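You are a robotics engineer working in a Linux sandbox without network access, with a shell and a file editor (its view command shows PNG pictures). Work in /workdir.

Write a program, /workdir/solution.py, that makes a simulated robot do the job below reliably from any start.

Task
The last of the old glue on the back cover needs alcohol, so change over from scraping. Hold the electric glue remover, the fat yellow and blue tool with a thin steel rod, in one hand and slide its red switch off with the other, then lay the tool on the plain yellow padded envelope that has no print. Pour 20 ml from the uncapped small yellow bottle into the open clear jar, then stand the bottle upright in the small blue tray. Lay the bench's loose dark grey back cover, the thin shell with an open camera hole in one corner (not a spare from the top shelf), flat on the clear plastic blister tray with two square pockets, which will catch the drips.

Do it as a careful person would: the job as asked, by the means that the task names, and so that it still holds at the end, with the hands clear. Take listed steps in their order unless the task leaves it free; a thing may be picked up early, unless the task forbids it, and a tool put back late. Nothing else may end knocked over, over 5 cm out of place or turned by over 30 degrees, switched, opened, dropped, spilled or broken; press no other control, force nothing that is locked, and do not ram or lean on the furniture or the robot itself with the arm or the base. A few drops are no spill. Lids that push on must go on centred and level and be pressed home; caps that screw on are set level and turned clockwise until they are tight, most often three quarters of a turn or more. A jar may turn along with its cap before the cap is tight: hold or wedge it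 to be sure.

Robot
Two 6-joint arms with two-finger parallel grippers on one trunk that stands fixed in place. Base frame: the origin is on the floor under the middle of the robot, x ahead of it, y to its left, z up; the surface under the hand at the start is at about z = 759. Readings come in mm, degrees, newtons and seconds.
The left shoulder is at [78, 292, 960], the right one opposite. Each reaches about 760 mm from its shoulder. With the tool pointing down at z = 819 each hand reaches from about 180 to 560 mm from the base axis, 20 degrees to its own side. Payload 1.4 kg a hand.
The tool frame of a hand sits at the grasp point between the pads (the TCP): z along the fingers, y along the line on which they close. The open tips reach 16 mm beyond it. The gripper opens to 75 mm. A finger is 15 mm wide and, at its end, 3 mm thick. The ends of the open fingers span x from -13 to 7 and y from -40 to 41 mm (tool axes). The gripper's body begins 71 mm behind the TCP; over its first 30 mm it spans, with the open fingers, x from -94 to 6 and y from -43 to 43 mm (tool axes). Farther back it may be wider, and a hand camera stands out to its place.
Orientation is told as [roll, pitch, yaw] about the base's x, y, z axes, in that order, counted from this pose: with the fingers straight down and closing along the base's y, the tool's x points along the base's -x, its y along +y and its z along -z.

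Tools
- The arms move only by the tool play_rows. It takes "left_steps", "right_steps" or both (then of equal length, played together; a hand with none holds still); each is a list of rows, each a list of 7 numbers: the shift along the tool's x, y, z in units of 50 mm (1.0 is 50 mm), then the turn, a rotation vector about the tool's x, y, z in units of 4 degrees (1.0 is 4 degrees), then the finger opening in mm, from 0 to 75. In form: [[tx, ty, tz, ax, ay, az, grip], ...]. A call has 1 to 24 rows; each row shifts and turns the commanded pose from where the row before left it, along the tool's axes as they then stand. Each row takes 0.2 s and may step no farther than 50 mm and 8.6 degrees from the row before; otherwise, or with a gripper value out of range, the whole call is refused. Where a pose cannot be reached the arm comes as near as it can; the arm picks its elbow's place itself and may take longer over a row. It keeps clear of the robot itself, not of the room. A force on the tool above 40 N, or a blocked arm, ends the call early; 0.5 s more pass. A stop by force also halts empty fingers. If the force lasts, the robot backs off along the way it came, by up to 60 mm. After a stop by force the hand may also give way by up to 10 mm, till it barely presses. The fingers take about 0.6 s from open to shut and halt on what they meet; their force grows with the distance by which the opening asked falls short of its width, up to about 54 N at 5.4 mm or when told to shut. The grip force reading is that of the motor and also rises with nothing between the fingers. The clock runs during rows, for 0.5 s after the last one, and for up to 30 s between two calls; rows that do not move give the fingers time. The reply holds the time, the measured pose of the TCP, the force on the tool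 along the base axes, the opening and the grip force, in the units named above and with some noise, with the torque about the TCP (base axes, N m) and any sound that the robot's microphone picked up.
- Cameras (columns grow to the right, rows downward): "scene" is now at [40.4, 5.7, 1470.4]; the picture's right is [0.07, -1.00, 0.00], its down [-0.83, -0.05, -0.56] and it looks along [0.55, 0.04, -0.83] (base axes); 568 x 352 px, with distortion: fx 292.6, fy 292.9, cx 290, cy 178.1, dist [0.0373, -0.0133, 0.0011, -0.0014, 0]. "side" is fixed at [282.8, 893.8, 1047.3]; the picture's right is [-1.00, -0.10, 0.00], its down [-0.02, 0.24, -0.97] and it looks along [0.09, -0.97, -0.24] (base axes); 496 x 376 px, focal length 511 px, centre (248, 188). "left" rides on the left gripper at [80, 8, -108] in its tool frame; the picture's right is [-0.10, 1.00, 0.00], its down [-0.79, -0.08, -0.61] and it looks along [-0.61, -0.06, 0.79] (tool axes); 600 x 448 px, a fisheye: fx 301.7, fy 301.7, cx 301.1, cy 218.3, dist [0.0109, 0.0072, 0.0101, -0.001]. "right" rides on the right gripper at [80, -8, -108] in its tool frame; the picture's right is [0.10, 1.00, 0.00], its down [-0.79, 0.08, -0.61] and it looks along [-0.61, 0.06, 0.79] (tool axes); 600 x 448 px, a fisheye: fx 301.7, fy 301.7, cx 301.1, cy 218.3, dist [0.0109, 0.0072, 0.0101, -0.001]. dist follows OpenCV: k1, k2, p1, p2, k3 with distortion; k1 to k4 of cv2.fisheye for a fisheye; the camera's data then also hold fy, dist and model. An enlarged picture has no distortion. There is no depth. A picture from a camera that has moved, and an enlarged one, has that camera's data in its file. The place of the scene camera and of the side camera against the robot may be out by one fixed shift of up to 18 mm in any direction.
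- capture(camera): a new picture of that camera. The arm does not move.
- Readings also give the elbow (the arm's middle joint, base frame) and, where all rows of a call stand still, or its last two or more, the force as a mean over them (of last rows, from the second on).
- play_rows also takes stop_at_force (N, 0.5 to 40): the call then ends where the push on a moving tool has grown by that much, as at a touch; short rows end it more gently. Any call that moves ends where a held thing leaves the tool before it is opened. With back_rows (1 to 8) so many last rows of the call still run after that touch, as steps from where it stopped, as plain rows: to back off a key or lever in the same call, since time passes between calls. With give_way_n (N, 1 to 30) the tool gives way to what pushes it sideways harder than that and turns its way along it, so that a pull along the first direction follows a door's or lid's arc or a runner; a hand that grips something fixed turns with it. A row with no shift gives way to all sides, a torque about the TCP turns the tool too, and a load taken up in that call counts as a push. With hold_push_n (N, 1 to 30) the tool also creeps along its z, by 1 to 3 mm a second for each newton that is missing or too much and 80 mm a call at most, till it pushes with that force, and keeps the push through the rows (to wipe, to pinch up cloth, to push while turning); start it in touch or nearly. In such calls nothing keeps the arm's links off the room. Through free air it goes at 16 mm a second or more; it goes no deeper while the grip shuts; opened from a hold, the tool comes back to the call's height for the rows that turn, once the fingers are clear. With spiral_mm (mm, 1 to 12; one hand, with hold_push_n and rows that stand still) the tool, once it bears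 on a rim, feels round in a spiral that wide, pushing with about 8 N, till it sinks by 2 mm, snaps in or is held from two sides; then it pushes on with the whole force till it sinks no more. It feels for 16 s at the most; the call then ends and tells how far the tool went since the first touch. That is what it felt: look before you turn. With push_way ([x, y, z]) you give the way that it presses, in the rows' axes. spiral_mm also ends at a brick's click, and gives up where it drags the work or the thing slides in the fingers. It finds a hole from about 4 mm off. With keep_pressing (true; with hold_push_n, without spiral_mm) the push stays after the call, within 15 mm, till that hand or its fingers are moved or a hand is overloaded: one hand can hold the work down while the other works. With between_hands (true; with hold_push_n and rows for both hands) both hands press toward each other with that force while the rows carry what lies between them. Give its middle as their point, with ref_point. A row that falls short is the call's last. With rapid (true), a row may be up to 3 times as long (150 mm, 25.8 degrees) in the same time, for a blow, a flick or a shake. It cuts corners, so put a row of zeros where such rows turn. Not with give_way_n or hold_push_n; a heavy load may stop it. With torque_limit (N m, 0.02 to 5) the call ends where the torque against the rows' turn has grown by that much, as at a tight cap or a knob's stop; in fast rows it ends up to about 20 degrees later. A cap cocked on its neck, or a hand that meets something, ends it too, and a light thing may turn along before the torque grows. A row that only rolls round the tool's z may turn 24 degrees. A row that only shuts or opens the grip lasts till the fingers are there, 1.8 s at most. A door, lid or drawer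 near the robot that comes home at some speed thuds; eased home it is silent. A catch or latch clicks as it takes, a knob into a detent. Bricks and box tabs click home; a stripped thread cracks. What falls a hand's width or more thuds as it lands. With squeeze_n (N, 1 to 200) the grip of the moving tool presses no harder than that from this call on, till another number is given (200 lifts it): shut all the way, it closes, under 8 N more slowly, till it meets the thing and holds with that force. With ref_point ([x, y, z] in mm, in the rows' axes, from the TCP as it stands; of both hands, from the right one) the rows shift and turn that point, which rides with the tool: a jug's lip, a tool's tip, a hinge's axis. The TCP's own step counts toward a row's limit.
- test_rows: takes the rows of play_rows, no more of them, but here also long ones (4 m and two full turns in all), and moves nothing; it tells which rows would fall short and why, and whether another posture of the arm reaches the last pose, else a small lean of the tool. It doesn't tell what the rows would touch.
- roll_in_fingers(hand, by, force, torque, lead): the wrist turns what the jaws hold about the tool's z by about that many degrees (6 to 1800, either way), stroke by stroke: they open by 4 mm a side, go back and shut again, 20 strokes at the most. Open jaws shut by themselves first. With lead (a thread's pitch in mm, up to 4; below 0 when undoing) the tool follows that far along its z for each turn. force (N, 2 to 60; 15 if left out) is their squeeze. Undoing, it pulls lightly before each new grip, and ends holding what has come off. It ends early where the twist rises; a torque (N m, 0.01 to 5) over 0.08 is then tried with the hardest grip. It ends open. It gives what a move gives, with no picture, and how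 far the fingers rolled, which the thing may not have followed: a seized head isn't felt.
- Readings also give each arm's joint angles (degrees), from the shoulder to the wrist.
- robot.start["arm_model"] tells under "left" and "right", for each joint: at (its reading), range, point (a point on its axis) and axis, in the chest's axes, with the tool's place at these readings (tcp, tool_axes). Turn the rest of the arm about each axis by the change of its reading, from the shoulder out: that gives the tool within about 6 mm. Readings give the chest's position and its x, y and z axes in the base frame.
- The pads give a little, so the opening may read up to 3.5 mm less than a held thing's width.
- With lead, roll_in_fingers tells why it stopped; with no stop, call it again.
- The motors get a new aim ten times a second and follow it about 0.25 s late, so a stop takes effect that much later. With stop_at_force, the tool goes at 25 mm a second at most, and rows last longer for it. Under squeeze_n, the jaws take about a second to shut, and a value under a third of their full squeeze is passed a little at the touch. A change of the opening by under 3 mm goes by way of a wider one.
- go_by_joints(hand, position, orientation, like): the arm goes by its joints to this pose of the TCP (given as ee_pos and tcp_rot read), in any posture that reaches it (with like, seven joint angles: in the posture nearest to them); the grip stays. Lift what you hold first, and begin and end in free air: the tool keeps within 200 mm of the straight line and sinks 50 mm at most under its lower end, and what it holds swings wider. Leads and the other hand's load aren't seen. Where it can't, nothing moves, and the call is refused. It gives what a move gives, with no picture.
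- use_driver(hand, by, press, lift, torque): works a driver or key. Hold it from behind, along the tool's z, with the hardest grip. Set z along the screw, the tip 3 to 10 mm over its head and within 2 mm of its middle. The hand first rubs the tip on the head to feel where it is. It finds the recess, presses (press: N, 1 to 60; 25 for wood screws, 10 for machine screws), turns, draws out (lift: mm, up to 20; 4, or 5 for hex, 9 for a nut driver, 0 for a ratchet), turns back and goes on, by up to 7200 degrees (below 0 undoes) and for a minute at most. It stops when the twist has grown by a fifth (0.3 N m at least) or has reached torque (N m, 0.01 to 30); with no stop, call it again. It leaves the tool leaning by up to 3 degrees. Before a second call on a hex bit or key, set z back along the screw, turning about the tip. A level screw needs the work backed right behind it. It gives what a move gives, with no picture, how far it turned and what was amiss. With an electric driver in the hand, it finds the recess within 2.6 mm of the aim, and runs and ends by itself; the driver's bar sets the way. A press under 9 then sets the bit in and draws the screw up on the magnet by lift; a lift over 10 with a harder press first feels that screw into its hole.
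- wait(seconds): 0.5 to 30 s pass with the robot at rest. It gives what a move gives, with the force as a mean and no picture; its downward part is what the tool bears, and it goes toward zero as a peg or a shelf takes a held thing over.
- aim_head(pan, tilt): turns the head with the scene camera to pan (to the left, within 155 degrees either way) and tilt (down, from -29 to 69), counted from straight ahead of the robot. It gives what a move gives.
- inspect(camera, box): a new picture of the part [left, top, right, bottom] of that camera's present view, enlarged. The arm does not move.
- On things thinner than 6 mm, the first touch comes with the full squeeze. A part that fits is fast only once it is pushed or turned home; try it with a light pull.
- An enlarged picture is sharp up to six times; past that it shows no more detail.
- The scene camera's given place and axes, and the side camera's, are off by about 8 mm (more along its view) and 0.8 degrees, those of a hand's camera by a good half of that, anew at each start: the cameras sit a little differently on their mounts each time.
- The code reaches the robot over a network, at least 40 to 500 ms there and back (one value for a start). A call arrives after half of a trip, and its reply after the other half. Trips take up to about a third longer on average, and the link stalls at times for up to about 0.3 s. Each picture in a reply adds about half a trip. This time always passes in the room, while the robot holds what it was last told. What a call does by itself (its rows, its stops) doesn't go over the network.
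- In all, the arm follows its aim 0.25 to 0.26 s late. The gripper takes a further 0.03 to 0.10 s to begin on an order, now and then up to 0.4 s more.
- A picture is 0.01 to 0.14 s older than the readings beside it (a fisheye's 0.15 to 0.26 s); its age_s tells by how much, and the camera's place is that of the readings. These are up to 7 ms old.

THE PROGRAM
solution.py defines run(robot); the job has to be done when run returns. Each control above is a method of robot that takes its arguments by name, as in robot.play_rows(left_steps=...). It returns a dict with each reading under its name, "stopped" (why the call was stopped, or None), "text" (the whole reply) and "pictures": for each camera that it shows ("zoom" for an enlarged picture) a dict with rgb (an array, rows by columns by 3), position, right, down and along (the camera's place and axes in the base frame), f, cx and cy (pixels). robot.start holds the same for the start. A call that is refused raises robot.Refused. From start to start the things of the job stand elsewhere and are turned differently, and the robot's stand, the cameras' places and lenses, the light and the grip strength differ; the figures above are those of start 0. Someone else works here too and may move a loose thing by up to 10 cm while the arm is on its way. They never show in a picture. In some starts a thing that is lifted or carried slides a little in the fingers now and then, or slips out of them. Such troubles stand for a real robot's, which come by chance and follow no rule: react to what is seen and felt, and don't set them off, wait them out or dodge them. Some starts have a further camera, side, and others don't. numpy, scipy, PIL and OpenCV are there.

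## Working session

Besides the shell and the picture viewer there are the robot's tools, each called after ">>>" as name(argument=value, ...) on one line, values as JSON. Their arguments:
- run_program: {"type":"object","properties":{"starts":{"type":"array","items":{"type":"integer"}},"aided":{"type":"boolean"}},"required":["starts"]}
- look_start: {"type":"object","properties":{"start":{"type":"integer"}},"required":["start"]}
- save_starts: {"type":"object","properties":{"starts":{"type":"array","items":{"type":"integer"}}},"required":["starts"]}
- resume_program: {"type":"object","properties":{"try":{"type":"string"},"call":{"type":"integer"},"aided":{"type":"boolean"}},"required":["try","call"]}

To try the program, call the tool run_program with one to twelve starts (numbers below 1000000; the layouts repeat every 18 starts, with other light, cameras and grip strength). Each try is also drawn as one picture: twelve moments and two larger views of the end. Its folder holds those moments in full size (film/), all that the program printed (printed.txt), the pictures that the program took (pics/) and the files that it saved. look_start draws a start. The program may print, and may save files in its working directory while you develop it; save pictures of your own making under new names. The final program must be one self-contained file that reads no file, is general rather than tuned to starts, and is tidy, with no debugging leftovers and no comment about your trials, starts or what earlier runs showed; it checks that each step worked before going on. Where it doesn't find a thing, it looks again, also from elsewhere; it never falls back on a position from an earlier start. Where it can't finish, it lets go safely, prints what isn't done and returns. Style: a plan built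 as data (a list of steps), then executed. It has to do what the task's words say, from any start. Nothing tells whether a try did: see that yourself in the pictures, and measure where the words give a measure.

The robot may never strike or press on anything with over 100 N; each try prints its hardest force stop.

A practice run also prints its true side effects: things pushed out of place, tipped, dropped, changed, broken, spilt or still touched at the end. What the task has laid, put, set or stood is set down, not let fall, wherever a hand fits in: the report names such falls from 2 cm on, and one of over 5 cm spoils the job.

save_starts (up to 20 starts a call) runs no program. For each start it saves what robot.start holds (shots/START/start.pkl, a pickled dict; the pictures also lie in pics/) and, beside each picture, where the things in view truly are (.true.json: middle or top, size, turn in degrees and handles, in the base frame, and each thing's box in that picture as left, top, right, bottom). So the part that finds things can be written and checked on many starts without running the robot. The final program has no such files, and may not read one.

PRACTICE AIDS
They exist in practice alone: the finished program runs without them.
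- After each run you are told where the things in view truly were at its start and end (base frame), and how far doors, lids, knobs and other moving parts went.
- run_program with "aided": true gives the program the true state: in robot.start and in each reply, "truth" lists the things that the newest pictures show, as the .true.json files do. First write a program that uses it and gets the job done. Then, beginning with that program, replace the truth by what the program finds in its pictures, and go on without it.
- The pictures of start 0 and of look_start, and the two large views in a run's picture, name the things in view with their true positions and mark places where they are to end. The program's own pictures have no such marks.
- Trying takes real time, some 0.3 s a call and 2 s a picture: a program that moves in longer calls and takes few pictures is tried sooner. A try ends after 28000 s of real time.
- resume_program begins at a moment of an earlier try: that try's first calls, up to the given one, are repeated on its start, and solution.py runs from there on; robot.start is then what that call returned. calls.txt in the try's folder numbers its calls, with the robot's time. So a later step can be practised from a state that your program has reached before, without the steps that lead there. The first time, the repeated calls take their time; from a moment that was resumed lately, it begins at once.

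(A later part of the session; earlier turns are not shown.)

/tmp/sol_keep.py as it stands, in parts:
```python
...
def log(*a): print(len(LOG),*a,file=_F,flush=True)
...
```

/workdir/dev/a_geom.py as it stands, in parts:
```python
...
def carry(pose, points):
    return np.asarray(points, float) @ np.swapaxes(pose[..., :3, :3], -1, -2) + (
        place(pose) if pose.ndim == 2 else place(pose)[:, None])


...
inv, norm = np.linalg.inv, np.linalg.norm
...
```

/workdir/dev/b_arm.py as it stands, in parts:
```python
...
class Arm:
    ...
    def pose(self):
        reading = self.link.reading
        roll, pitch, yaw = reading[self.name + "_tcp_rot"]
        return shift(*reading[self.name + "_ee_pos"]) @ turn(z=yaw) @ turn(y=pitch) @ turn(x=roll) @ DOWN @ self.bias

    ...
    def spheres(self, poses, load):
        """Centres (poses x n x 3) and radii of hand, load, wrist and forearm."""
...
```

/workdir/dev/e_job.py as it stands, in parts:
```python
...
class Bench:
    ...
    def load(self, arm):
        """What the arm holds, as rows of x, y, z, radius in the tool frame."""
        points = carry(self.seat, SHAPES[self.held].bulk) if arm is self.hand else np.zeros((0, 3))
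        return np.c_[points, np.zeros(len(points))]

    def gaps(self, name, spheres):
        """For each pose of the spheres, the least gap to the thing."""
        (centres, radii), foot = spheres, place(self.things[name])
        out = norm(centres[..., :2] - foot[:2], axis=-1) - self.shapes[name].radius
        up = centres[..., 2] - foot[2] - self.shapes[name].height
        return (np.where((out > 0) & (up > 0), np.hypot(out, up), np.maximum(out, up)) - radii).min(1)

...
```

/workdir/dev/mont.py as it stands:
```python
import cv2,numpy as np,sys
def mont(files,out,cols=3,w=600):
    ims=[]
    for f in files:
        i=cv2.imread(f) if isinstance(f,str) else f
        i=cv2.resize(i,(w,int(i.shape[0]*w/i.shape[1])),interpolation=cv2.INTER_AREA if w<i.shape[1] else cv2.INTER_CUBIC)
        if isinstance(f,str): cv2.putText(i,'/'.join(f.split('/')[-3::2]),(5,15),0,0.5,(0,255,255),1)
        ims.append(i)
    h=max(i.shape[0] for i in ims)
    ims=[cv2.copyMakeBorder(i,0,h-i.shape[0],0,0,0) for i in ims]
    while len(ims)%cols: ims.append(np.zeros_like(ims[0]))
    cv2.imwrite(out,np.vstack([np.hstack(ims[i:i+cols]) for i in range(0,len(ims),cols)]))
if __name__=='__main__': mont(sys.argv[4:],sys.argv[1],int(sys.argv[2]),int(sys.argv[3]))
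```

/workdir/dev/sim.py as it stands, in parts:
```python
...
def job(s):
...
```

>>> run_program(starts=[32,33,34,35,36,37,38,39,40,41])

```text
start 32: the program ran to its end; ended at 548 s after 321 calls; force stops 0; side effects: none; picture: runs/014_start32/film.png
truly, at the start (base frame, mm): electric glue remover middle [633.0, 229.0, 772.0], turned -38.0 degrees; glue remover switch middle [632.0, 229.0, 787.0], slid to 6.0 (shut 0.0, open 6.0); wide padded envelope middle [364.0, 382.0, 761.0], turned -28.0 degrees; yellow needle bottle middle [455.0, 105.0, 806.0], turned -163.0 degrees; alcohol jar middle [517.0, 227.0, 791.0], turned 53.0 degrees; screw tray middle [398.0, 26.0, 765.0], turned -15.0 degrees; phone back cover middle [350.0, -196.0, 760.0], turned -17.0 degrees; two-pocket blister tray middle [531.0, -205.0, 762.0], turned 65.0 degrees; charging cable middle [636.0, -300.0, 763.0]; replacement screen middle [708.0, -157.0, 761.0], turned -29.0 degrees; clamping rubber band middle [745.0, -245.0, 766.0]; rubber-banded phone middle [745.0, -245.0, 766.0], turned -24.0 degrees; glue tube cap middle [780.0, -380.0, 773.0], turned -90.0 degrees; charging plug middle [646.0, 1.0, 767.0], turned -9.0 degrees; charging board middle [702.0, -45.0, 761.0], turned -94.0 degrees; glue tube middle [790.0, -117.0, 772.0], turned -66.0 degrees
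truly, at the end (base frame, mm): electric glue remover middle [364.0, 377.0, 774.0], turned 62.0 degrees; wide padded envelope middle [364.0, 382.0, 760.0], turned -28.0 degrees; yellow needle bottle middle [399.0, 28.0, 809.0], turned -167.0 degrees; alcohol jar middle [517.0, 227.0, 791.0], turned 53.0 degrees; screw tray middle [398.0, 26.0, 765.0], turned -15.0 degrees; phone back cover middle [531.0, -198.0, 768.0], turned -121.0 degrees; two-pocket blister tray middle [531.0, -199.0, 762.0], turned 70.0 degrees; glue remover rod middle [400.0, 446.0, 775.0], turned to 718381.7 degrees (shut 0.0, open 360.0); needle cap middle [550.0, 500.0, 783.0], turned -90.0 degrees; jar lid middle [550.0, 600.0, 765.0], turned -90.0 degrees
truly, parts that move: glue remover switch slides from 0 (shut) to 6 (open) mm: 6 at the start, -0 to 6 on the way, 0 at the end; screwdriver swivel turns from 0 (shut) to 360 (open) degrees: 0 at the start, 0 to 0 on the way, 0 at the end; glue remover rod turns from 0 (shut) to 360 (open) degrees: 293454 at the start, 293454 to 718382 on the way, 718382 at the end; charging port slides from 0 (shut) to 0 (open) mm: -0 at the start, -0 to -0 on the way, -0 at the end; glue tube nozzle slides from 0 (shut) to 0 (open) mm: -0 at the start, -0 to -0 on the way, -0 at the end
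ml 21.6 calls 321

start 33: the program ran to its end; ended at 505 s after 310 calls; force stops 0; side effects: none; picture: runs/014_start33/film.png
truly, at the start (base frame, mm): electric glue remover middle [583.0, 179.0, 772.0], turned -38.0 degrees; wide padded envelope middle [402.0, 332.0, 761.0], turned 80.0 degrees; yellow needle bottle middle [412.0, -51.0, 806.0], turned 84.0 degrees; alcohol jar middle [381.0, 30.0, 791.0], turned -22.0 degrees; screw tray middle [333.0, -65.0, 765.0], turned 10.0 degrees; phone back cover middle [323.0, -265.0, 760.0], turned -31.0 degrees; two-pocket blister tray middle [470.0, -180.0, 761.0], turned -161.0 degrees; charging cable middle [586.0, -352.0, 763.0]; replacement screen middle [658.0, -207.0, 761.0], turned -29.0 degrees; clamping rubber band middle [695.0, -295.0, 766.0]; rubber-banded phone middle [695.0, -295.0, 766.0], turned -24.0 degrees; charging plug middle [596.0, -49.0, 767.0], turned -9.0 degrees; charging board middle [652.0, -95.0, 761.0], turned -94.0 degrees; glue tube cap middle [730.0, -430.0, 773.0], turned -90.0 degrees; glue tube middle [740.0, -167.0, 772.0], turned -66.0 degrees; SIM tray middle [691.0, -66.0, 763.0], turned -103.0 degrees
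truly, at the end (base frame, mm): electric glue remover middle [400.0, 334.0, 774.0], turned -10.0 degrees; wide padded envelope middle [402.0, 332.0, 760.0], turned 80.0 degrees; yellow needle bottle middle [334.0, -62.0, 809.0], turned -93.0 degrees; alcohol jar middle [381.0, 30.0, 791.0], turned -22.0 degrees; screw tray middle [334.0, -66.0, 765.0], turned 10.0 degrees; phone back cover middle [477.0, -184.0, 767.0], turned 18.0 degrees; two-pocket blister tray middle [477.0, -181.0, 761.0], turned -162.0 degrees; needle cap middle [500.0, 450.0, 783.0], turned -90.0 degrees; jar lid middle [500.0, 550.0, 765.0], turned -90.0 degrees; glue remover rod middle [476.0, 320.0, 775.0], turned to 697135.2 degrees (shut 0.0, open 360.0); charging cable middle [586.0, -353.0, 763.0]
truly, parts that move: glue remover switch slides from 0 (shut) to 6 (open) mm: 6 at the start, 0 to 6 on the way, 0 at the end; screwdriver swivel turns from 0 (shut) to 360 (open) degrees: 0 at the start, 0 to 0 on the way, 0 at the end; glue remover rod turns from 0 (shut) to 360 (open) degrees: 282023 at the start, 282023 to 697135 on the way, 697135 at the end; charging port slides from 0 (shut) to 0 (open) mm: -0 at the start, -0 to -0 on the way, -0 at the end
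ml 19.7 calls 310

start 34: the program ran to its end; ended at 502 s after 313 calls; force stops 0; side effects: none; picture: runs/014_start34/film.png
truly, at the start (base frame, mm): electric glue remover middle [583.0, 179.0, 772.0], turned -38.0 degrees; wide padded envelope middle [448.0, 305.0, 761.0], turned 2.0 degrees; yellow needle bottle middle [440.0, -16.0, 806.0], turned 112.0 degrees; alcohol jar middle [408.0, 128.0, 791.0], turned -172.0 degrees; screw tray middle [273.0, -30.0, 765.0], turned -148.0 degrees; phone back cover middle [295.0, -181.0, 760.0], turned -19.0 degrees; two-pocket blister tray middle [435.0, -286.0, 761.0], turned -1.0 degrees; charging cable middle [585.0, -351.0, 762.0]; replacement screen middle [658.0, -207.0, 761.0], turned -29.0 degrees; clamping rubber band middle [695.0, -295.0, 766.0]; rubber-banded phone middle [695.0, -295.0, 766.0], turned -24.0 degrees; charging plug middle [596.0, -49.0, 767.0], turned -9.0 degrees; charging board middle [652.0, -95.0, 761.0], turned -94.0 degrees; needle cap middle [500.0, 450.0, 783.0], turned -90.0 degrees; glue tube cap middle [730.0, -430.0, 773.0], turned -90.0 degrees; jar lid middle [500.0, 550.0, 765.0], turned -90.0 degrees
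truly, at the end (base frame, mm): electric glue remover middle [446.0, 308.0, 774.0], turned -73.0 degrees; glue remover switch middle [444.0, 315.0, 789.0], slid to 0.0 (shut 0.0, open 6.0); wide padded envelope middle [448.0, 305.0, 760.0], turned 2.0 degrees; yellow needle bottle middle [270.0, -28.0, 809.0], turned -73.0 degrees; alcohol jar middle [408.0, 128.0, 791.0], turned -172.0 degrees; screw tray middle [273.0, -30.0, 765.0], turned -148.0 degrees; phone back cover middle [439.0, -282.0, 764.0], turned 177.0 degrees; two-pocket blister tray middle [439.0, -287.0, 761.0], turned -1.0 degrees; needle cap middle [500.0, 450.0, 783.0], turned -90.0 degrees; jar lid middle [500.0, 550.0, 765.0], turned -90.0 degrees; glue remover rod middle [468.0, 234.0, 775.0], turned to 687076.3 degrees (shut 0.0, open 360.0); charging cable middle [585.0, -351.0, 762.0]
truly, parts that move: glue remover switch slides from 0 (shut) to 6 (open) mm: 6 at the start, -0 to 6 on the way, 0 at the end; screwdriver swivel turns from 0 (shut) to 360 (open) degrees: 0 at the start, 0 to 0 on the way, 0 at the end; glue remover rod turns from 0 (shut) to 360 (open) degrees: 280621 at the start, 280621 to 687076 on the way, 687076 at the end; charging port slides from 0 (shut) to 0 (open) mm: -0 at the start, -0 to -0 on the way, -0 at the end
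ml 20.3 calls 313

start 35: the program ran to its end; ended at 590 s after 323 calls; force stops 0; side effects: none; picture: runs/014_start35/film.png
truly, at the start (base frame, mm): electric glue remover middle [583.0, 179.0, 772.0], turned -38.0 degrees; glue remover switch middle [582.0, 179.0, 787.0], slid to 6.0 (shut 0.0, open 6.0); wide padded envelope middle [393.0, 240.0, 761.0], turned 178.0 degrees; yellow needle bottle middle [394.0, -47.0, 806.0], turned 77.0 degrees; alcohol jar middle [410.0, 73.0, 791.0], turned -19.0 degrees; screw tray middle [266.0, -105.0, 765.0], turned -82.0 degrees; phone back cover middle [301.0, -302.0, 760.0], turned 2.0 degrees; two-pocket blister tray middle [453.0, -198.0, 761.0], turned -177.0 degrees; charging cable middle [585.0, -351.0, 762.0]; replacement screen middle [658.0, -207.0, 761.0], turned -29.0 degrees; clamping rubber band middle [695.0, -295.0, 766.0]; rubber-banded phone middle [695.0, -295.0, 766.0], turned -24.0 degrees; charging plug middle [596.0, -49.0, 767.0], turned -9.0 degrees; charging board middle [652.0, -95.0, 761.0], turned -94.0 degrees; needle cap middle [500.0, 450.0, 783.0], turned -90.0 degrees; jar lid middle [500.0, 550.0, 765.0], turned -90.0 degrees
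truly, at the end (base frame, mm): electric glue remover middle [393.0, 244.0, 774.0], turned -92.0 degrees; glue remover switch middle [393.0, 251.0, 789.0], slid to 0.0 (shut 0.0, open 6.0); wide padded envelope middle [393.0, 240.0, 760.0], turned 178.0 degrees; yellow needle bottle middle [266.0, -104.0, 809.0], turned -95.0 degrees; alcohol jar middle [410.0, 73.0, 791.0], turned -19.0 degrees; screw tray middle [266.0, -105.0, 765.0], turned -82.0 degrees; phone back cover middle [454.0, -201.0, 764.0], turned 3.0 degrees; two-pocket blister tray middle [456.0, -198.0, 761.0], turned -178.0 degrees; needle cap middle [500.0, 450.0, 783.0], turned -90.0 degrees; jar lid middle [500.0, 550.0, 765.0], turned -90.0 degrees; glue remover rod middle [389.0, 167.0, 775.0], turned to 828378.6 degrees (shut 0.0, open 360.0); charging cable middle [585.0, -351.0, 762.0]
truly, parts that move: glue remover switch slides from 0 (shut) to 6 (open) mm: 6 at the start, -0 to 6 on the way, 0 at the end; screwdriver swivel turns from 0 (shut) to 360 (open) degrees: 0 at the start, 0 to 0 on the way, 0 at the end; glue remover rod turns from 0 (shut) to 360 (open) degrees: 303160 at the start, 303160 to 828379 on the way, 828379 at the end; charging port slides from 0 (shut) to 0 (open) mm: -0 at the start, -0 to -0 on the way, -0 at the end
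ml 20.1 calls 323

start 36: the program ran to its end; ended at 456 s after 318 calls; force stops 0; side effects: none; picture: runs/014_start36/film.png
truly, at the start (base frame, mm): electric glue remover middle [583.0, 179.0, 772.0], turned -38.0 degrees; wide padded envelope middle [284.0, 321.0, 761.0], turned -171.0 degrees; yellow needle bottle middle [477.0, 3.0, 806.0], turned 17.0 degrees; alcohol jar middle [481.0, 126.0, 791.0], turned -105.0 degrees; screw tray middle [357.0, 145.0, 765.0], turned 178.0 degrees; phone back cover middle [304.0, -244.0, 760.0], turned 8.0 degrees; two-pocket blister tray middle [483.0, -223.0, 762.0], turned -61.0 degrees; charging cable middle [585.0, -346.0, 763.0]; replacement screen middle [658.0, -207.0, 761.0], turned -29.0 degrees; clamping rubber band middle [695.0, -295.0, 766.0]; rubber-banded phone middle [695.0, -295.0, 766.0], turned -24.0 degrees; charging plug middle [596.0, -49.0, 767.0], turned -9.0 degrees; glue tube cap middle [730.0, -430.0, 773.0], turned -90.0 degrees; glue tube middle [740.0, -167.0, 772.0], turned -66.0 degrees; SIM tray middle [691.0, -66.0, 763.0], turned -103.0 degrees; green screwdriver middle [773.0, -192.0, 766.0], turned 99.0 degrees
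truly, at the end (base frame, mm): electric glue remover middle [282.0, 324.0, 774.0], turned -67.0 degrees; wide padded envelope middle [284.0, 321.0, 760.0], turned -171.0 degrees; yellow needle bottle middle [358.0, 144.0, 809.0], turned 59.0 degrees; alcohol jar middle [481.0, 126.0, 791.0], turned -105.0 degrees; screw tray middle [358.0, 146.0, 765.0], turned 178.0 degrees; phone back cover middle [482.0, -226.0, 767.0], turned 119.0 degrees; two-pocket blister tray middle [485.0, -224.0, 762.0], turned -59.0 degrees; glue remover rod middle [313.0, 253.0, 775.0], turned to 631213.5 degrees (shut 0.0, open 360.0); needle cap middle [500.0, 450.0, 783.0], turned -90.0 degrees; jar lid middle [500.0, 550.0, 765.0], turned -90.0 degrees; charging cable middle [585.0, -346.0, 764.0]
truly, parts that move: glue remover switch slides from 0 (shut) to 6 (open) mm: 6 at the start, -0 to 6 on the way, 0 at the end; screwdriver swivel turns from 0 (shut) to 360 (open) degrees: 0 at the start, 0 to 0 on the way, 0 at the end; glue remover rod turns from 0 (shut) to 360 (open) degrees: 265308 at the start, 265308 to 631214 on the way, 631214 at the end; charging port slides from 0 (shut) to 0 (open) mm: -0 at the start, -0 to -0 on the way, -0 at the end
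ml 21.1 calls 318

start 37: the program ran to its end; ended at 434 s after 321 calls; force stops 0; side effects: none; picture: runs/014_start37/film.png
truly, at the start (base frame, mm): electric glue remover middle [583.0, 179.0, 772.0], turned -38.0 degrees; wide padded envelope middle [316.0, 384.0, 761.0], turned -53.0 degrees; yellow needle bottle middle [440.0, -11.0, 806.0], turned -85.0 degrees; alcohol jar middle [401.0, 152.0, 791.0], turned 131.0 degrees; screw tray middle [329.0, -92.0, 765.0], turned 154.0 degrees; phone back cover middle [406.0, -294.0, 760.0], turned -77.0 degrees; two-pocket blister tray middle [476.0, -149.0, 762.0], turned 100.0 degrees; charging cable middle [585.0, -351.0, 763.0]; replacement screen middle [658.0, -207.0, 761.0], turned -29.0 degrees; clamping rubber band middle [695.0, -295.0, 766.0]; rubber-banded phone middle [695.0, -295.0, 766.0], turned -24.0 degrees; charging plug middle [596.0, -49.0, 767.0], turned -9.0 degrees; glue tube cap middle [730.0, -430.0, 773.0], turned -90.0 degrees; glue tube middle [740.0, -167.0, 772.0], turned -66.0 degrees; SIM tray middle [691.0, -66.0, 763.0], turned -103.0 degrees; green screwdriver middle [773.0, -192.0, 766.0], turned 99.0 degrees
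truly, at the end (base frame, mm): electric glue remover middle [320.0, 384.0, 774.0], turned 52.0 degrees; wide padded envelope middle [316.0, 384.0, 760.0], turned -53.0 degrees; yellow needle bottle middle [330.0, -94.0, 809.0], turned 104.0 degrees; alcohol jar middle [401.0, 152.0, 791.0], turned 131.0 degrees; screw tray middle [329.0, -92.0, 765.0], turned 154.0 degrees; phone back cover middle [485.0, -148.0, 767.0], turned -82.0 degrees; two-pocket blister tray middle [476.0, -146.0, 762.0], turned 100.0 degrees; glue remover rod middle [368.0, 444.0, 774.0], turned to 614283.4 degrees (shut 0.0, open 360.0); needle cap middle [500.0, 450.0, 783.0], turned -90.0 degrees; jar lid middle [500.0, 550.0, 765.0], turned -90.0 degrees; charging cable middle [585.0, -352.0, 763.0]
truly, parts that move: glue remover switch slides from 0 (shut) to 6 (open) mm: 6 at the start, 0 to 6 on the way, 0 at the end; screwdriver swivel turns from 0 (shut) to 360 (open) degrees: 0 at the start, 0 to 0 on the way, 0 at the end; glue remover rod turns from 0 (shut) to 360 (open) degrees: 259485 at the start, 259485 to 614283 on the way, 614283 at the end; charging port slides from 0 (shut) to 0 (open) mm: -0.1 at the start, -0.1 to -0.1 on the way, -0.1 at the end
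ml 19.7 calls 321

start 38: the program ran to its end; ended at 443 s after 326 calls; force stops 0; side effects: none; picture: runs/014_start38/film.png
truly, at the start (base frame, mm): electric glue remover middle [583.0, 179.0, 772.0], turned -38.0 degrees; glue remover switch middle [582.0, 179.0, 787.0], slid to 6.0 (shut 0.0, open 6.0); wide padded envelope middle [360.0, 312.0, 761.0], turned -32.0 degrees; yellow needle bottle middle [357.0, -78.0, 806.0], turned -57.0 degrees; alcohol jar middle [413.0, 49.0, 791.0], turned -117.0 degrees; screw tray middle [277.0, 31.0, 765.0], turned 13.0 degrees; phone back cover middle [305.0, -244.0, 760.0], turned -28.0 degrees; two-pocket blister tray middle [451.0, -220.0, 761.0], turned 178.0 degrees; charging cable middle [585.0, -351.0, 762.0]; replacement screen middle [658.0, -207.0, 761.0], turned -29.0 degrees; clamping rubber band middle [695.0, -295.0, 766.0]; rubber-banded phone middle [695.0, -295.0, 766.0], turned -24.0 degrees; charging plug middle [596.0, -49.0, 767.0], turned -9.0 degrees; charging board middle [652.0, -95.0, 761.0], turned -94.0 degrees; needle cap middle [500.0, 450.0, 783.0], turned -90.0 degrees; glue tube cap middle [730.0, -430.0, 773.0], turned -90.0 degrees
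truly, at the end (base frame, mm): electric glue remover middle [364.0, 310.0, 774.0], turned 58.0 degrees; wide padded envelope middle [359.0, 313.0, 760.0], turned -32.0 degrees; yellow needle bottle middle [278.0, 34.0, 809.0], turned 152.0 degrees; alcohol jar middle [413.0, 49.0, 791.0], turned -117.0 degrees; screw tray middle [277.0, 29.0, 765.0], turned 13.0 degrees; phone back cover middle [460.0, -227.0, 764.0], turned -2.0 degrees; two-pocket blister tray middle [456.0, -222.0, 761.0], turned 178.0 degrees; glue remover rod middle [405.0, 376.0, 775.0], turned to 626190.0 degrees (shut 0.0, open 360.0); needle cap middle [500.0, 450.0, 783.0], turned -90.0 degrees; jar lid middle [500.0, 550.0, 765.0], turned -90.0 degrees; charging cable middle [586.0, -351.0, 762.0]
truly, parts that move: glue remover switch slides from 0 (shut) to 6 (open) mm: 6 at the start, -0 to 6 on the way, -0 at the end; screwdriver swivel turns from 0 (shut) to 360 (open) degrees: 0 at the start, 0 to 0 on the way, 0 at the end; glue remover rod turns from 0 (shut) to 360 (open) degrees: 262396 at the start, 262396 to 626190 on the way, 626190 at the end; charging port slides from 0 (shut) to 0 (open) mm: -0 at the start, -0 to -0 on the way, -0 at the end
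ml 19.7 calls 326

start 39: the program ran to its end; ended at 533 s after 314 calls; force stops 0; side effects: none; picture: runs/014_start39/film.png
truly, at the start (base frame, mm): electric glue remover middle [583.0, 179.0, 772.0], turned -38.0 degrees; glue remover switch middle [582.0, 179.0, 787.0], slid to 6.0 (shut 0.0, open 6.0); wide padded envelope middle [347.0, 313.0, 761.0], turned 78.0 degrees; yellow needle bottle middle [428.0, -133.0, 806.0], turned 128.0 degrees; alcohol jar middle [360.0, 147.0, 791.0], turned 82.0 degrees; screw tray middle [389.0, 3.0, 765.0], turned -169.0 degrees; phone back cover middle [303.0, -103.0, 760.0], turned 72.0 degrees; two-pocket blister tray middle [478.0, -288.0, 761.0], turned -91.0 degrees; charging cable middle [586.0, -347.0, 763.0]; replacement screen middle [658.0, -207.0, 761.0], turned -29.0 degrees; clamping rubber band middle [695.0, -295.0, 766.0]; rubber-banded phone middle [695.0, -295.0, 766.0], turned -24.0 degrees; charging plug middle [596.0, -49.0, 767.0], turned -9.0 degrees; charging board middle [652.0, -95.0, 761.0], turned -94.0 degrees; needle cap middle [500.0, 450.0, 783.0], turned -90.0 degrees; glue tube cap middle [730.0, -430.0, 773.0], turned -90.0 degrees
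truly, at the end (base frame, mm): electric glue remover middle [341.0, 316.0, 774.0], turned -27.0 degrees; wide padded envelope middle [347.0, 312.0, 760.0], turned 78.0 degrees; yellow needle bottle middle [388.0, 4.0, 809.0], turned -37.0 degrees; alcohol jar middle [360.0, 147.0, 791.0], turned 82.0 degrees; screw tray middle [389.0, 3.0, 765.0], turned -169.0 degrees; phone back cover middle [476.0, -291.0, 767.0], turned 99.0 degrees; two-pocket blister tray middle [478.0, -288.0, 761.0], turned -91.0 degrees; needle cap middle [500.0, 450.0, 783.0], turned -90.0 degrees; glue remover rod middle [410.0, 281.0, 775.0], turned to 731819.0 degrees (shut 0.0, open 360.0); jar lid middle [500.0, 550.0, 765.0], turned -90.0 degrees; charging cable middle [586.0, -347.0, 763.0]
truly, parts that move: glue remover switch slides from 0 (shut) to 6 (open) mm: 6 at the start, -0 to 6 on the way, 0 at the end; screwdriver swivel turns from 0 (shut) to 360 (open) degrees: 0 at the start, 0 to 0 on the way, 0 at the end; glue remover rod turns from 0 (shut) to 360 (open) degrees: 291459 at the start, 291459 to 731819 on the way, 731819 at the end
ml 20.0 calls 314

start 40: the program ran to its end; ended at 523 s after 343 calls; force stops 0; side effects: none; picture: runs/014_start40/film.png
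truly, at the start (base frame, mm): electric glue remover middle [633.0, 179.0, 772.0], turned -38.0 degrees; wide padded envelope middle [422.0, 328.0, 761.0], turned 32.0 degrees; yellow needle bottle middle [393.0, -68.0, 806.0], turned -110.0 degrees; alcohol jar middle [468.0, -18.0, 791.0], turned -171.0 degrees; screw tray middle [378.0, 109.0, 765.0], turned 53.0 degrees; phone back cover middle [323.0, -272.0, 760.0], turned 14.0 degrees; two-pocket blister tray middle [510.0, -218.0, 761.0], turned 37.0 degrees; charging cable middle [636.0, -351.0, 763.0]; replacement screen middle [708.0, -207.0, 761.0], turned -29.0 degrees; clamping rubber band middle [745.0, -295.0, 766.0]; rubber-banded phone middle [745.0, -295.0, 766.0], turned -24.0 degrees; charging plug middle [646.0, -49.0, 767.0], turned -9.0 degrees; charging board middle [702.0, -95.0, 761.0], turned -94.0 degrees; needle cap middle [550.0, 450.0, 783.0], turned -90.0 degrees; jar lid middle [550.0, 550.0, 765.0], turned -90.0 degrees; glue tube cap middle [780.0, -430.0, 773.0], turned -90.0 degrees
truly, at the end (base frame, mm): electric glue remover middle [421.0, 332.0, 774.0], turned -59.0 degrees; wide padded envelope middle [422.0, 328.0, 760.0], turned 32.0 degrees; yellow needle bottle middle [379.0, 107.0, 809.0], turned -106.0 degrees; alcohol jar middle [468.0, -18.0, 791.0], turned -171.0 degrees; screw tray middle [378.0, 109.0, 765.0], turned 53.0 degrees; phone back cover middle [517.0, -212.0, 766.0], turned 37.0 degrees; two-pocket blister tray middle [520.0, -213.0, 761.0], turned 34.0 degrees; glue remover rod middle [462.0, 266.0, 775.0], turned to 680712.7 degrees (shut 0.0, open 360.0); needle cap middle [550.0, 450.0, 783.0], turned -90.0 degrees; jar lid middle [550.0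, 550.0, 765.0], turned -90.0 degrees
truly, parts that move: glue remover switch slides from 0 (shut) to 6 (open) mm: 6 at the start, 0 to 6 on the way, 0 at the end; screwdriver swivel turns from 0 (shut) to 360 (open) degrees: 0 at the start, 0 to 0 on the way, 0 at the end; glue remover rod turns from 0 (shut) to 360 (open) degrees: 274582 at the start, 274582 to 680713 on the way, 680713 at the end; charging port slides from 0 (shut) to 0 (open) mm: -0 at the start, -0 to -0 on the way, -0 at the end
286 take the cover is not in the hand
ml 19.7 calls 343

start 41: the program ran to its end; ended at 459 s after 324 calls; force stops 0; side effects: none; picture: runs/014_start41/film.png
truly, at the start (base frame, mm): electric glue remover middle [533.0, 179.0, 772.0], turned -38.0 degrees; glue remover switch middle [532.0, 179.0, 787.0], slid to 6.0 (shut 0.0, open 6.0); wide padded envelope middle [410.0, 338.0, 761.0], turned -59.0 degrees; yellow needle bottle middle [325.0, -120.0, 806.0], turned -22.0 degrees; alcohol jar middle [389.0, -3.0, 791.0], turned 6.0 degrees; screw tray middle [281.0, 7.0, 765.0], turned 104.0 degrees; phone back cover middle [256.0, -235.0, 760.0], turned 169.0 degrees; two-pocket blister tray middle [400.0, -277.0, 761.0], turned 168.0 degrees; charging cable middle [535.0, -351.0, 762.0]; replacement screen middle [608.0, -207.0, 761.0], turned -29.0 degrees; clamping rubber band middle [645.0, -295.0, 766.0]; rubber-banded phone middle [645.0, -295.0, 766.0], turned -24.0 degrees; charging board middle [602.0, -95.0, 761.0], turned -94.0 degrees; charging plug middle [546.0, -49.0, 767.0], turned -9.0 degrees; glue tube cap middle [680.0, -430.0, 773.0], turned -90.0 degrees; SIM card middle [612.0, -70.0, 762.0],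 turned -82.0 degrees
truly, at the end (base frame, mm): electric glue remover middle [410.0, 337.0, 774.0], turned 31.0 degrees; glue remover switch middle [404.0, 333.0, 789.0], slid to 0.0 (shut 0.0, open 6.0); wide padded envelope middle [410.0, 338.0, 760.0], turned -59.0 degrees; yellow needle bottle middle [280.0, 9.0, 809.0], turned 179.0 degrees; alcohol jar middle [396.0, -12.0, 791.0], turned 5.0 degrees; screw tray middle [280.0, 6.0, 765.0], turned 104.0 degrees; phone back cover middle [402.0, -273.0, 764.0], turned -11.0 degrees; two-pocket blister tray middle [404.0, -276.0, 761.0], turned 168.0 degrees; needle cap middle [450.0, 450.0, 783.0], turned -90.0 degrees; jar lid middle [450.0, 550.0, 765.0], turned -90.0 degrees; glue remover rod middle [476.0, 376.0, 775.0], turned to 596533.6 degrees (shut 0.0, open 360.0); charging cable middle [536.0, -351.0, 762.0]; solder reel middle [622.0, 600.0, 771.0], turned -90.0 degrees
truly, parts that move: glue remover switch slides from 0 (shut) to 6 (open) mm: 6 at the start, -0 to 6 on the way, 0 at the end; screwdriver swivel turns from 0 (shut) to 360 (open) degrees: 0 at the start, 0 to 0 on the way, 0 at the end; glue remover rod turns from 0 (shut) to 360 (open) degrees: 259539 at the start, 259539 to 596534 on the way, 596534 at the end; charging port slides from 0 (shut) to 0 (open) mm: 0 at the start, 0 to 0 on the way, 0 at the end
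ml 19.8 calls 324
```

```bash
cd /workdir/dev; grep -E "see jar|>> (take|lay|pour|meter)|lowered" ../runs/014_start41/log.txt | cut -c1-125 | sed 's/tilt.*yaw//' ; echo; grep -E "^(27[3-9]|28[0-9]) " ../runs/014_start40/log.txt | cut -c1-170
```

```text
13 see jar survey 0.97 [387.9  12.9 747.3]  4.3 ('d', [-62.1, -17.1, -11.7])
13 >> take ['tool', 'envelope'] cpu 71 wall 334
52 lowered -3.4
66 >> lay ['tool', 'envelope'] cpu 104 wall 554
86 lowered 3.2
93 >> take ['bottle', 'tray'] cpu 132 wall 676
97 see jar spot 0.96 [383.6  -8.9 753.8]  8.7 ('d', [1.4, -21.6, -5.2])
113 >> pour [20] cpu 140 wall 725
116 see jar spot 0.76 [394.   -9.9 766.2]  7.5 ('d', [10.4, -1.1, 12.5])
120 see jar watch 0.98 [393.5   8.4 760.9]  7.7 ('d', [2.1, 17.9, -4.2])
120 >> meter ['', '', 20] cpu 147 wall 773
123 see jar spot 0.97 [395.9 -15.8 763.6]  4.6 ('d', [4.5, -6.2, -1.4])
128 see jar spot 0.97 [388.6  -5.5 764.1]  6.1 ('d', [0.6, 1.2, 0.6])
132 see jar spot 0.95 [387.3  -7.7 765.6]  8.3 ('d', [0.0, -0.4, 0.8])
137 see jar spot 0.94 [386.9  -7.6 765.7]  5.4 ('d', [-1.1, -0.5, 0.4])
142 see jar spot 0.94 [387.   -7.4 766. ]  2.3 ('d', [-0.3, -0.2, 0.5])
147 see jar spot 0.95 [389.5  -5.4 766.2]  0.4 ('d', [2.5, 2.2, 0.2])
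152 see jar spot 0.94 [387.5  -7.5 767.1]  0.1 ('d', [-1.6, -1.9, 0.6])
157 see jar spot 0.95 [387.5  -7.2 767. ]  0.9 ('d', [0.1, 0.1, -0.1])
161 see jar spot 0.94 [387.6  -7.9 767.9]  7.3 ('d', [0.1, -0.6, 0.9])
165 see jar spot 0.95 [387.1  -7.2 767.2]  2.3 ('d', [-0.6, 0.3, -0.6])
170 see jar spot 0.98 [387.4  -7.9 768.1]  1.7 ('d', [0.2, -0.7, 0.9])
175 see jar spot 0.97 [386.7  -7.2 767.3]  0.9 ('d', [-0.6, 0.8, -0.9])
179 see jar spot 0.97 [386.5  -7.4 767.3]  1.3 ('d', [-0.1, -0.1, -0.0])
184 see jar spot 0.96 [386.6  -7.2 767.5]  4.0 ('d', [-0.1, 0.0, 0.3])
188 see jar spot 0.96 [386.2  -7.3 767.5]  3.7 ('d', [-0.3, -0.0, -0.1])
193 see jar spot 0.94 [386.1  -7.2 767.9]  -3.0 ('d', [-0.1, -0.0, 0.5])
232 >> lay ['bottle', 'tray'] cpu 181 wall 1217
235 see jar spot 0.95 [383.9  -9.2 757.2]  -1.4 ('d', [-2.1, -2.1, -10.8])
266 lowered -16.4
273 >> take ['cover', 'blister'] cpu 193 wall 1309
289 lowered 5.4
294 >> lay ['cover', 'blister'] cpu 209 wall 1378
316 lowered -4.2

273    mv r settle 2 at [ 328.6 -214.7  800.7] lag [2.6 1.7 1.6] [ 0.4 -0.3  0.2] F [-3.0, -0.8, 2.0] w 58.0 0.1 t 410.8
274    mv r settle 1 at [ 327.8 -215.7  795.5] lag [2.7 1.8 1.8] [ 0.4 -0.4  0.2] F [-1.0, 0.9, 1.4] w 58.0 0.0 t 411.7
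275 see cover spot 1.00 [ 322.3 -271.   756.3] tilt [-0.1 -0.3] yaw 12.5 ('d', [0.3, -1.5, -0.3])
276    mv r settle 1 at [ 328.3 -217.8  789.7] lag [3.2 1.5 2.2] [ 0.3 -0.3 -0.2] F [0.0, 1.0, 1.4] w 58.0 0.1 t 414.9
277    mv r lower 2 at [ 328.5 -218.1  781.8] lag [3.6 1.2 1.1] [ 0.3 -0.6 -0. ] F [-0.4, 0.0, 2.1] w 58.0 0.1 t 416.1
278    mv r lower 1 at [ 327.5 -218.1  778.3] lag [3.  0.9 1.3] [ 0.3 -0.7  0.1] F [0.1, -0.4, 2.3] w 58.0 0.0 t 417.0
279    mv r lower 1 at [ 326.3 -218.1  774.9] lag [1.6 0.7 0.2] [ 0.1 -0.5  0.1] F [-3.9, -2.5, 2.1] w 58.0 0.1 t 417.9
280    mv r lower 1 at [ 326.1 -218.   774. ] lag [1.4 0.8 1.3] [-0.  -0.4  0.1] F [-1.1, -1.6, 2.6] w 58.0 0.1 t 418.9
281    mv r lower 1 at [ 326.1 -217.9  774. ] lag [1.4 0.9 3.3] [-0.  -0.4  0.2] F [-3.2, -1.4, 4.9] w 57.6 0.1 t 419.8
282    mv r lower 1 at [ 326.2 -217.9  773.9] lag [1.5 0.9 5.2] [-0.  -0.4  0.2] F [-4.1, -1.9, 6.8] w 57.6 0.0 t 420.7
283    mv r lower 1 at [ 326.4 -218.4  773.8] lag [1.7 0.4 7.1] [-0.  -0.4  0.1] F [-3.6, -1.1, 8.5] w 57.5 0.1 t 421.6
283 lowered 1.2
284    mv r grip 3 at [ 329.3 -217.5  773.5] lag [4.6 1.3 6.8] [ 0.2 -0.9  0.2] F [-2.0, -0.9, 6.6] w 37.4 50.1 t 423.1
285   # play_rows stopped in row 5 (right hand): the held thing left the tool; the commanded pose is now the measured one []
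285    mv r take 5 at [ 322.5 -220.8  786.4] lag [0. 0. 0.] [0. 0. 0.] F [-0.1, -0.4, -0.1] w 0.0 38.8 t 425.7
285 >> check_hold [] cpu 195 wall 1375
286    mv r grip 3 at [ 322.4 -220.6  786.4] lag [-0.1  0.2  0. ] [0.  0.  0.1] F [-0.7, 0.2, -0.1] w 74.8 0.0 t 427.6
286 !! check_hold Trouble('the cover is not in the hand')
286 !! take Trouble('the cover is not in the hand')
286 >> take ['cover', 'blister'] cpu 195 wall 1376
286 >> approach ['cover', 'blister'] cpu 195 wall 1376
286 >> park ['left'] cpu 195 wall 1377
286 >> look ['right', 'cover', ''] cpu 195 wall 1377
288    mv r travel 25 at [ 324.  -219.3  904.4] lag [ 0.3  1.  -0.6] [-0.2  0.7  0.4] F [3.7, 1.3, 0.7] w 57.8 0.0 t 438.9
289 see cover spot 1.00 [ 302.8 -280.1  759. ] tilt [4.3 0.7] yaw 12.4 ('d', [-15.4, -6.4, 0.0])
```

```bash
cd /workdir/dev; grep -E "^(22[89]|23[0-9]|24[0-9]|25[0-9]|26[0-9]|27[0-3]) " ../runs/014_start41/log.txt | cut -c1-150 | sed 's/\] \[[^]]*\] F/] F/' | grep -v "lower 1" ; cat > t44.py <<'E'
from sim import *
import re
run=sys.argv[1];s=int(run.split('start')[1]);L=pickle.load(open(f'/workdir/runs/{run}/log.pkl','rb'))
J=job(s%18)
for a in J.arms:del a.true
for i,l in enumerate(L):
    J.link.reading.update(l[4])
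    for a in J.arms:
        a.opening=a.width;S=a.spheres(a.pose[None],np.zeros((0,4)));g=J.gaps('jar',S)[0]
        if g<float(sys.argv[2]) and l[0]=='play_rows' and a.name+'_steps' in l[1]:
            C,R=S;k=np.argmin([J.gaps('jar',(C[:,k:k+1],R[k:k+1]))[0] for k in range(len(R))]);print(i+1,a.name[0],'%.0f'%g,carry(inv(a.pose),C[0,k]).round(),end=' | ')
E
python t44.py 014_start41 25
```

```text
228    mv l tilt_by 3 at [420.4  20.4 854.2] lag [-3.9  1.7 -8.1] F [0.4, -0.5, -2.1] w 33.5 57.4 t 307.7
230 gauge 19.81 level 34.66 sharp 0.58/0.58 tilt 75.7 t 310.3
231    mv l tilt_by 11 at [398.8   7.4 926.5] lag [-2.3  0.6  1.7] F [-6.7, 1.3, -2.5] w 33.5 56.9 t 313.4
231 >> park ['right'] cpu 180 wall 1209
232    mv r travel 10 at [ 263.  -469.7  984.1] lag [ 3.   0.3 -0.9] F [6.6, -2.6, 2.0] w 74.5 0.0 t 318.0
232 >> lay ['bottle', 'tray'] cpu 181 wall 1217
232 >> look ['left', 'tray', ''] cpu 181 wall 1217
233    mv l travel 12 at [235.1 136.3 956.8] lag [ 0.7 -1.6 -0.6] F [5.7, -1.2, -0.1] w 33.5 57.4 t 321.3
234 see tray spot 1.00 [277.9   5.5 757.7] tilt [-0.7 -0.1] yaw -77.7 ('d', [4.1, -16.2, -1.3])
235 see jar spot 0.95 [383.9  -9.2 757.2] tilt [-0.4  0.3] yaw -1.4 ('d', [-2.1, -2.1, -10.8])
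236    mv l travel 6 at [255.   78.6 894.6] lag [1.4 0.6 2.3] F [0.5, 0.8, 1.9] w 33.5 56.9 t 328.9
236 >> check_hold [] cpu 186 wall 1242
237 see bottle check_hold 0.73 [256.3  76.8 830.3] tilt [-1.5 -0. ] yaw 42.2 
237 see bottle check_hold 0.73 [256.5  77.  830.9] tilt [-1.7 -0.2] yaw 43.0 ('d', [1.3, -0.1, 1.2])
237    grip [ 1.5  1.1 63.7] z [-29.1   2.1 -49.3] y [ 1.8 57.3  1.4]
238 see tray spot 1.00 [275.1   3.2 758.2] tilt [0.1 0.2] yaw -77.9 ('d', [-0.5, -1.9, 0.7])
239    mv l travel 4 at [273.6   8.5 871.9] lag [-1.8  3.5 -0. ] F [-3.9, 3.8, 0.4] w 33.5 57.2 t 332.8
239 >> check_hold [] cpu 189 wall 1254
240 see bottle check_hold 0.73 [273.9   6.8 808.1] tilt [-0.6 -0.2] yaw 42.3 
240 see bottle check_hold 0.75 [273.3   7.4 807.9] tilt [-0.2 -0.5] yaw 43.5 ('d', [-0.5, 0.3, -0.3])
240    grip [ 1.5  0.9 64. ] z [-29.    2.4 -49.4] y [ 3.  57.2  1. ]
241 see tray spot 0.97 [275.7   3.3 762.1] tilt [ 0.3 -0. ] yaw -77.9 ('d', [0.6, 0.1, 3.9])
242    mv l settle 1 at [278.3   3.8 866.3] lag [ 0.5  2.  -0.4] F [-6.0, 3.5, -0.3] w 33.5 56.8 t 335.3
243    mv l settle 1 at [277.6   4.  864.3] lag [ 1.6  1.1 -2.3] F [2.5, -1.2, -0.2] w 33.5 57.1 t 336.1
244    mv l settle 1 at [276.    4.9 863.7] lag [ 1.2  1.1 -4.5] F [5.8, -3.0, -2.2] w 33.5 56.8 t 336.9
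245    mv l settle 1 at [275.3   5.9 864.4] lag [ 0.3  2.  -6. ] F [2.2, -0.2, -1.8] w 33.5 57.0 t 337.7
246    mv l settle 1 at [275.7   5.  866.2] lag [-0.2  1.9 -5.8] F [4.1, -1.8, -1.8] w 33.5 57.4 t 338.6
247    mv l lower 2 at [277.8   3.9 861.9] lag [ 1.6  0.9 -0.1] F [1.6, -1.1, 0.1] w 33.5 57.2 t 339.5
248    mv l lower 2 at [277.5   4.  855.9] lag [2.2 0.3 3.9] F [0.3, 0.0, 0.9] w 33.5 56.9 t 340.5
249    mv l lower 2 at [277.    4.3 845.2] lag [2.4 0.  3.2] F [-0.5, 0.7, 1.4] w 33.5 57.2 t 341.5
250    mv l lower 2 at [275.3   5.4 837.3] lag [1.2 0.7 2.2] F [-3.1, 1.2, 2.1] w 33.5 57.0 t 342.5
266 lowered -16.4
267 see tray spot 0.91 [276.4   1.4 758.9] tilt [0.1 1.1] yaw -77.8 ('d', [0.7, -1.9, -3.2])
268    mv l grip 3 at [275.6   3.7 812.5] lag [ 0.9 -1.9 11.5] F [-1.0, 0.4, 1.3] w 41.8 0.1 t 358.0
269    mv l grip 3 at [275.5   3.8 812.5] lag [ 0.8 -1.8 11.5] F [1.0, -0.2, 0.6] w 74.6 0.0 t 359.4
270    mv l let_go 4 at [270.6   7.5 826.9] lag [-4.1  1.9 -4.1] F [-2.5, 0.6, -1.4] w 74.6 0.1 t 360.9
271    mv l let_go 3 at [272.    6.9 881.3] lag [-2.7  1.3 -4.7] F [1.0, 0.4, -1.4] w 74.6 0.1 t 362.1
272 see bottle spot 0.83 [276.4   4.8 759.8] tilt [0.3 0.5] yaw 42.3 ('d', [1.6, 3.8, 12.1])
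273 see tray spot 1.00 [276.7   1.9 759.5] tilt [ 0.1 -0.1] yaw -77.8 ('d', [0.3, 0.5, 1.7])
273 >> take ['cover', 'blister'] cpu 193 wall 1309
273 >> approach ['cover', 'blister'] cpu 193 wall 1309
273 >> park ['left'] cpu 193 wall 1310Traceback (most recent call last):
  File "/workdir/dev/t44.py", line 9, in <module>
    a.opening=a.width;S=a.spheres(a.pose[None],np.zeros((0,4)));g=J.gaps('jar',S)[0]
              ^^^^^^^
  File "/workdir/dev/sim.py", line 19, in <lambda>
    Arm.width=property(lambda a:HANDLING[J.held].width if J.hand is a else a.opening)
                                                          ^
NameError: name 'J' is not defined
```

```bash
cd /workdir/dev; grep -E "^(25[0-9]|26[0-6]) " ../runs/014_start41/log.txt | cut -c1-150 | sed 's/\] \[[^]]*\] F/] F/; s/.*lower 1 at//; s/ t .*//' ; grep -E "  grip \[" ../runs/014_start41/log.txt | cut -c1-30 | tr '\n' ' '; sed -i 's/^for a in J.arms:del a.true/for a in J.arms:del a.true\nArm.width=property(lambda a:a.link.reading[a.name+"_gripper_width"])/' t44.py; python t44.py 014_start41 25
```

```text
250    mv l lower 2 at [275.3   5.4 837.3] lag [1.2 0.7 2.2] F [-3.1, 1.2, 2.1] w 33.5 57.0
 [275.6   5.2 834.2] lag [0.9 0.8 2.7] F [-0.8, 0.0, 0.7] w 33.5 56.9
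 [276.9   3.8 832.6] lag [ 1.8 -0.5  3.6] F [0.8, 0.7, 0.8] w 33.5 57.2
 [276.4   4.  831.4] lag [ 1.7 -1.   4.4] F [0.0, 0.8, 2.0] w 33.5 56.8
 [275.6   5.5 827.9] lag [ 0.9 -0.1  2.9] F [-1.1, 0.4, 2.3] w 33.5 56.5
 [275.7   4.8 827.1] lag [ 1.  -0.8  4.1] F [-1.0, 0.8, 2.2] w 33.5 57.2
 [276.4   5.  824.8] lag [ 1.7 -0.6  3.8] F [-1.8, 1.7, 2.9] w 33.5 57.1
 [276.4   5.  823.3] lag [ 1.7 -0.6  4.3] F [0.4, 0.1, 1.7] w 33.5 56.6
 [276.1   4.1 821.6] lag [ 1.4 -1.5  4.6] F [2.1, 0.2, 0.8] w 33.5 57.1
 [276.2   4.9 818.9] lag [ 1.5 -0.7  3.9] F [-1.1, -0.3, 1.7] w 33.5 57.3
 [276.9   4.5 818. ] lag [ 2.2 -1.1  5. ] F [-0.6, 0.0, 1.1] w 33.5 57.5
 [276.4   4.2 815.8] lag [ 1.7 -1.4  4.8] F [-0.7, -0.1, 1.6] w 33.5 57.0
 [276.2   4.6 813.5] lag [ 1.5 -1.   4.5] F [1.0, -0.1, 1.1] w 33.5 56.3
 [276.3   4.7 812.5] lag [ 1.6 -0.9  5.5] F [-0.2, -0.2, 1.9] w 33.5 57.5
 [276.2   4.3 812.4] lag [ 1.5 -1.3  7.4] F [0.5, -0.3, 3.3] w 33.5 56.7
 [276.4   4.3 812.2] lag [ 1.7 -1.3  9.2] F [0.7, -0.4, 3.3] w 33.5 57.0
 [275.9   3.3 811.7] lag [ 1.2 -2.3 10.7] F [-3.0, 0.5, 3.9] w 33.5 57.1
266 lowered -16.4
28    grip [-28.1  -0.5  20.4] 30    grip [-26.2  -0.4  20. ] 32    grip [-25.5  -0.5  19.6] 71    grip [-25.9  -0.3  19.7] 74    grip [-27.2  -0.4  20. ] 111    grip [ 1.5  0.6 63.6] z 113    grip [ 1.5  0.9 63.9] z 117    grip [ 1.5  1.  64.2] z 122    grip [ 1.5  1.1 64.3] z 127    grip [ 1.5  1.1 64.2] z 131    grip [ 1.6  1.  64.1] z 136    grip [ 1.6  1.  64. ] z 141    grip [ 0.3  0.6 50.3] z 146    grip [ 1.6  0.9 64.2] z 151    grip [ 0.2  0.6 50.2] z 156    grip [ 0.2  0.6 50.2] z 160    grip [ 0.2  0.7 50.3] z 164    grip [ 1.3  0.7 62.7] z 169    grip [ 1.6  0.5 63.8] z 174    grip [ 1.5  0.7 64.1] z 178    grip [ 1.5  0.8 64.4] z 183    grip [ 1.6  1.1 64.5] z 187    grip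 [ 1.7  0.8 64.6] z 192    grip [ 1.7  0.8 64.8] z 237    grip [ 1.5  1.1 63.7] z 240    grip [ 1.5  0.9 64. ] z 292    grip [18.1 43.9 19.7] z 294    grip [18.3 43.9 19.5] z 299    grip [17.9 43.8 20.5] z 302    grip [17.6 44.3 19.3] z 139 l 24 [ 5. 20. 16.] | 143 l 24 [ 5. 20. 16.] | 148 l 24 [ 6. 22. -0.] | 149 l 25 [ 6. 22.  0.] | 167 l 25 [ 6. 22.  0.] | 171 l 22 [ 5. 20. 16.] | 172 l 24 [ 5. 20. 16.] | 180 l 25 [ 5. 20. 16.] | 189 l 24 [ 6. 22.  0.] | 190 l 25 [ 6. 22.  0.] | 194 l 22 [ 6. 22. -0.] | 196 l 24 [ 6. 22.  0.] | 214 l 25 [ 6. 22. -0.] | 228 l 16 [ 6. 22. -0.] | 250 l 22 [-94. -43. -55.] | 251 l 19 [-77. -42. -52.] | 252 l 18 [-77. -42. -52.] | 253 l 17 [-77. -42. -52.] | 254 l 14 [-77. -42. -52.] | 255 l 14 [-77. -42. -52.] | 256 l 12 [-77. -42. -52.] | 257 l 11 [-77. -42. -52.] | 258 l 10 [-77. -42. -52.] | 259 l 10 [-77. -42. -52.] | 260 l 9 [-77. -42. -52.] | 261 l 9 [-77. -42. -52.] | 262 l 9 [-77. -42. -52.] | 263 l 10 [-77. -42. -52.] | 264 l 9 [-77. -42. -52.] | 265 l 9 [-77. -42. -52.] | 266 l 9 [-77. -42. -52.] | 268 l 5 [-77. -46. -52.] | 269 l -6 [-77. -62. -52.] | 270 l 4 [-94. -63. -55.] | 
```

```bash
cd /workdir/dev; grep -E "see bottle check_hold" ../runs/014_start41/log.txt | awk '{printf "%s:%s ",$1,$5}'; echo; python mont.py /tmp/m.png 4 330 ../runs/014_start41/v111_bottle.jpg ../runs/014_start41/v136_bottle.jpg ../runs/014_start41/v141_bottle.jpg ../runs/014_start41/v146_bottle.jpg; sed -n '/^    "bottle"/,/^    "cap"/p' d_shapes.py; for d in ../runs/01[1345]_start*; do echo -n "${d##*start}: "; sed -n "/>> take \['bottle'/,/>> take \['cover'/p" $d/log.txt | grep -E "  grip \[" | sed 's/.*grip \[\([^]]*\)\].*/\1/' | awk '{v=$3; if(NR==1||v<a)a=v; if(v>b)b=v} END{printf "%.0f-%.0f ",a,b}'; sed -n "/>> lay \['bottle'/,/>> take \['cover'/p"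 $d/log.txt | grep lowered | awk '{printf "L%s | ",$3}'; done
```

```text
111:0.74 111:0.75 113:0.75 113:0.75 117:0.76 122:0.76 127:0.76 131:0.75 136:0.75 136:0.75 141:0.70 141:0.73 146:0.75 146:0.75 151:0.73 151:0.74 156:0.76 160:0.74 160:0.74 164:0.74 164:0.76 169:0.78 174:0.80 178:0.80 183:0.78 187:0.80 192:0.79 237:0.73 237:0.73 240:0.73 240:0.75 
    "bottle": Shape(18, 95, 0, lines=[ring(8.7, 95)], solids=[np.vstack([ring(17.5, 0), ring(18, 66), ring(14.5, 72)])],
                    patches=[("yellow", 1, ring(15, 10)), ("yellow", 1, ring(15, 65))]),
    "cap": Shape(13, 49, 0, solids=[np.vstack([ring(13, 0), ring(13, 22)])],
21: 51-64 L-12.6 | 23: 51-64 L-12.6 | 25: 52-53 L-0.7 | 26: 49-66 L-11.6 | 28: 64-67 L-13.8 | 9: 48-51 L20.1 | 23: 52-53 L9.6 | 24: 48-50 L20.0 | 27: 62-65 L0.8 | 29: 66-68 L-14.4 | 30: 54-68 L-13.9 | 31: 51-54 L0.3 | 32: 48-52 L-1.0 | 33: 65-72 L-16.4 | 34: 50-64 L-7.9 | 35: 48-62 L0.6 | 36: 57-61 L-12.5 | 37: 50-62 L-2.1 | 38: 48-66 L-17.0 | 39: 50-63 L-11.7 | 40: 49-52 L0.4 | 41: 50-65 L-16.4 | 
```

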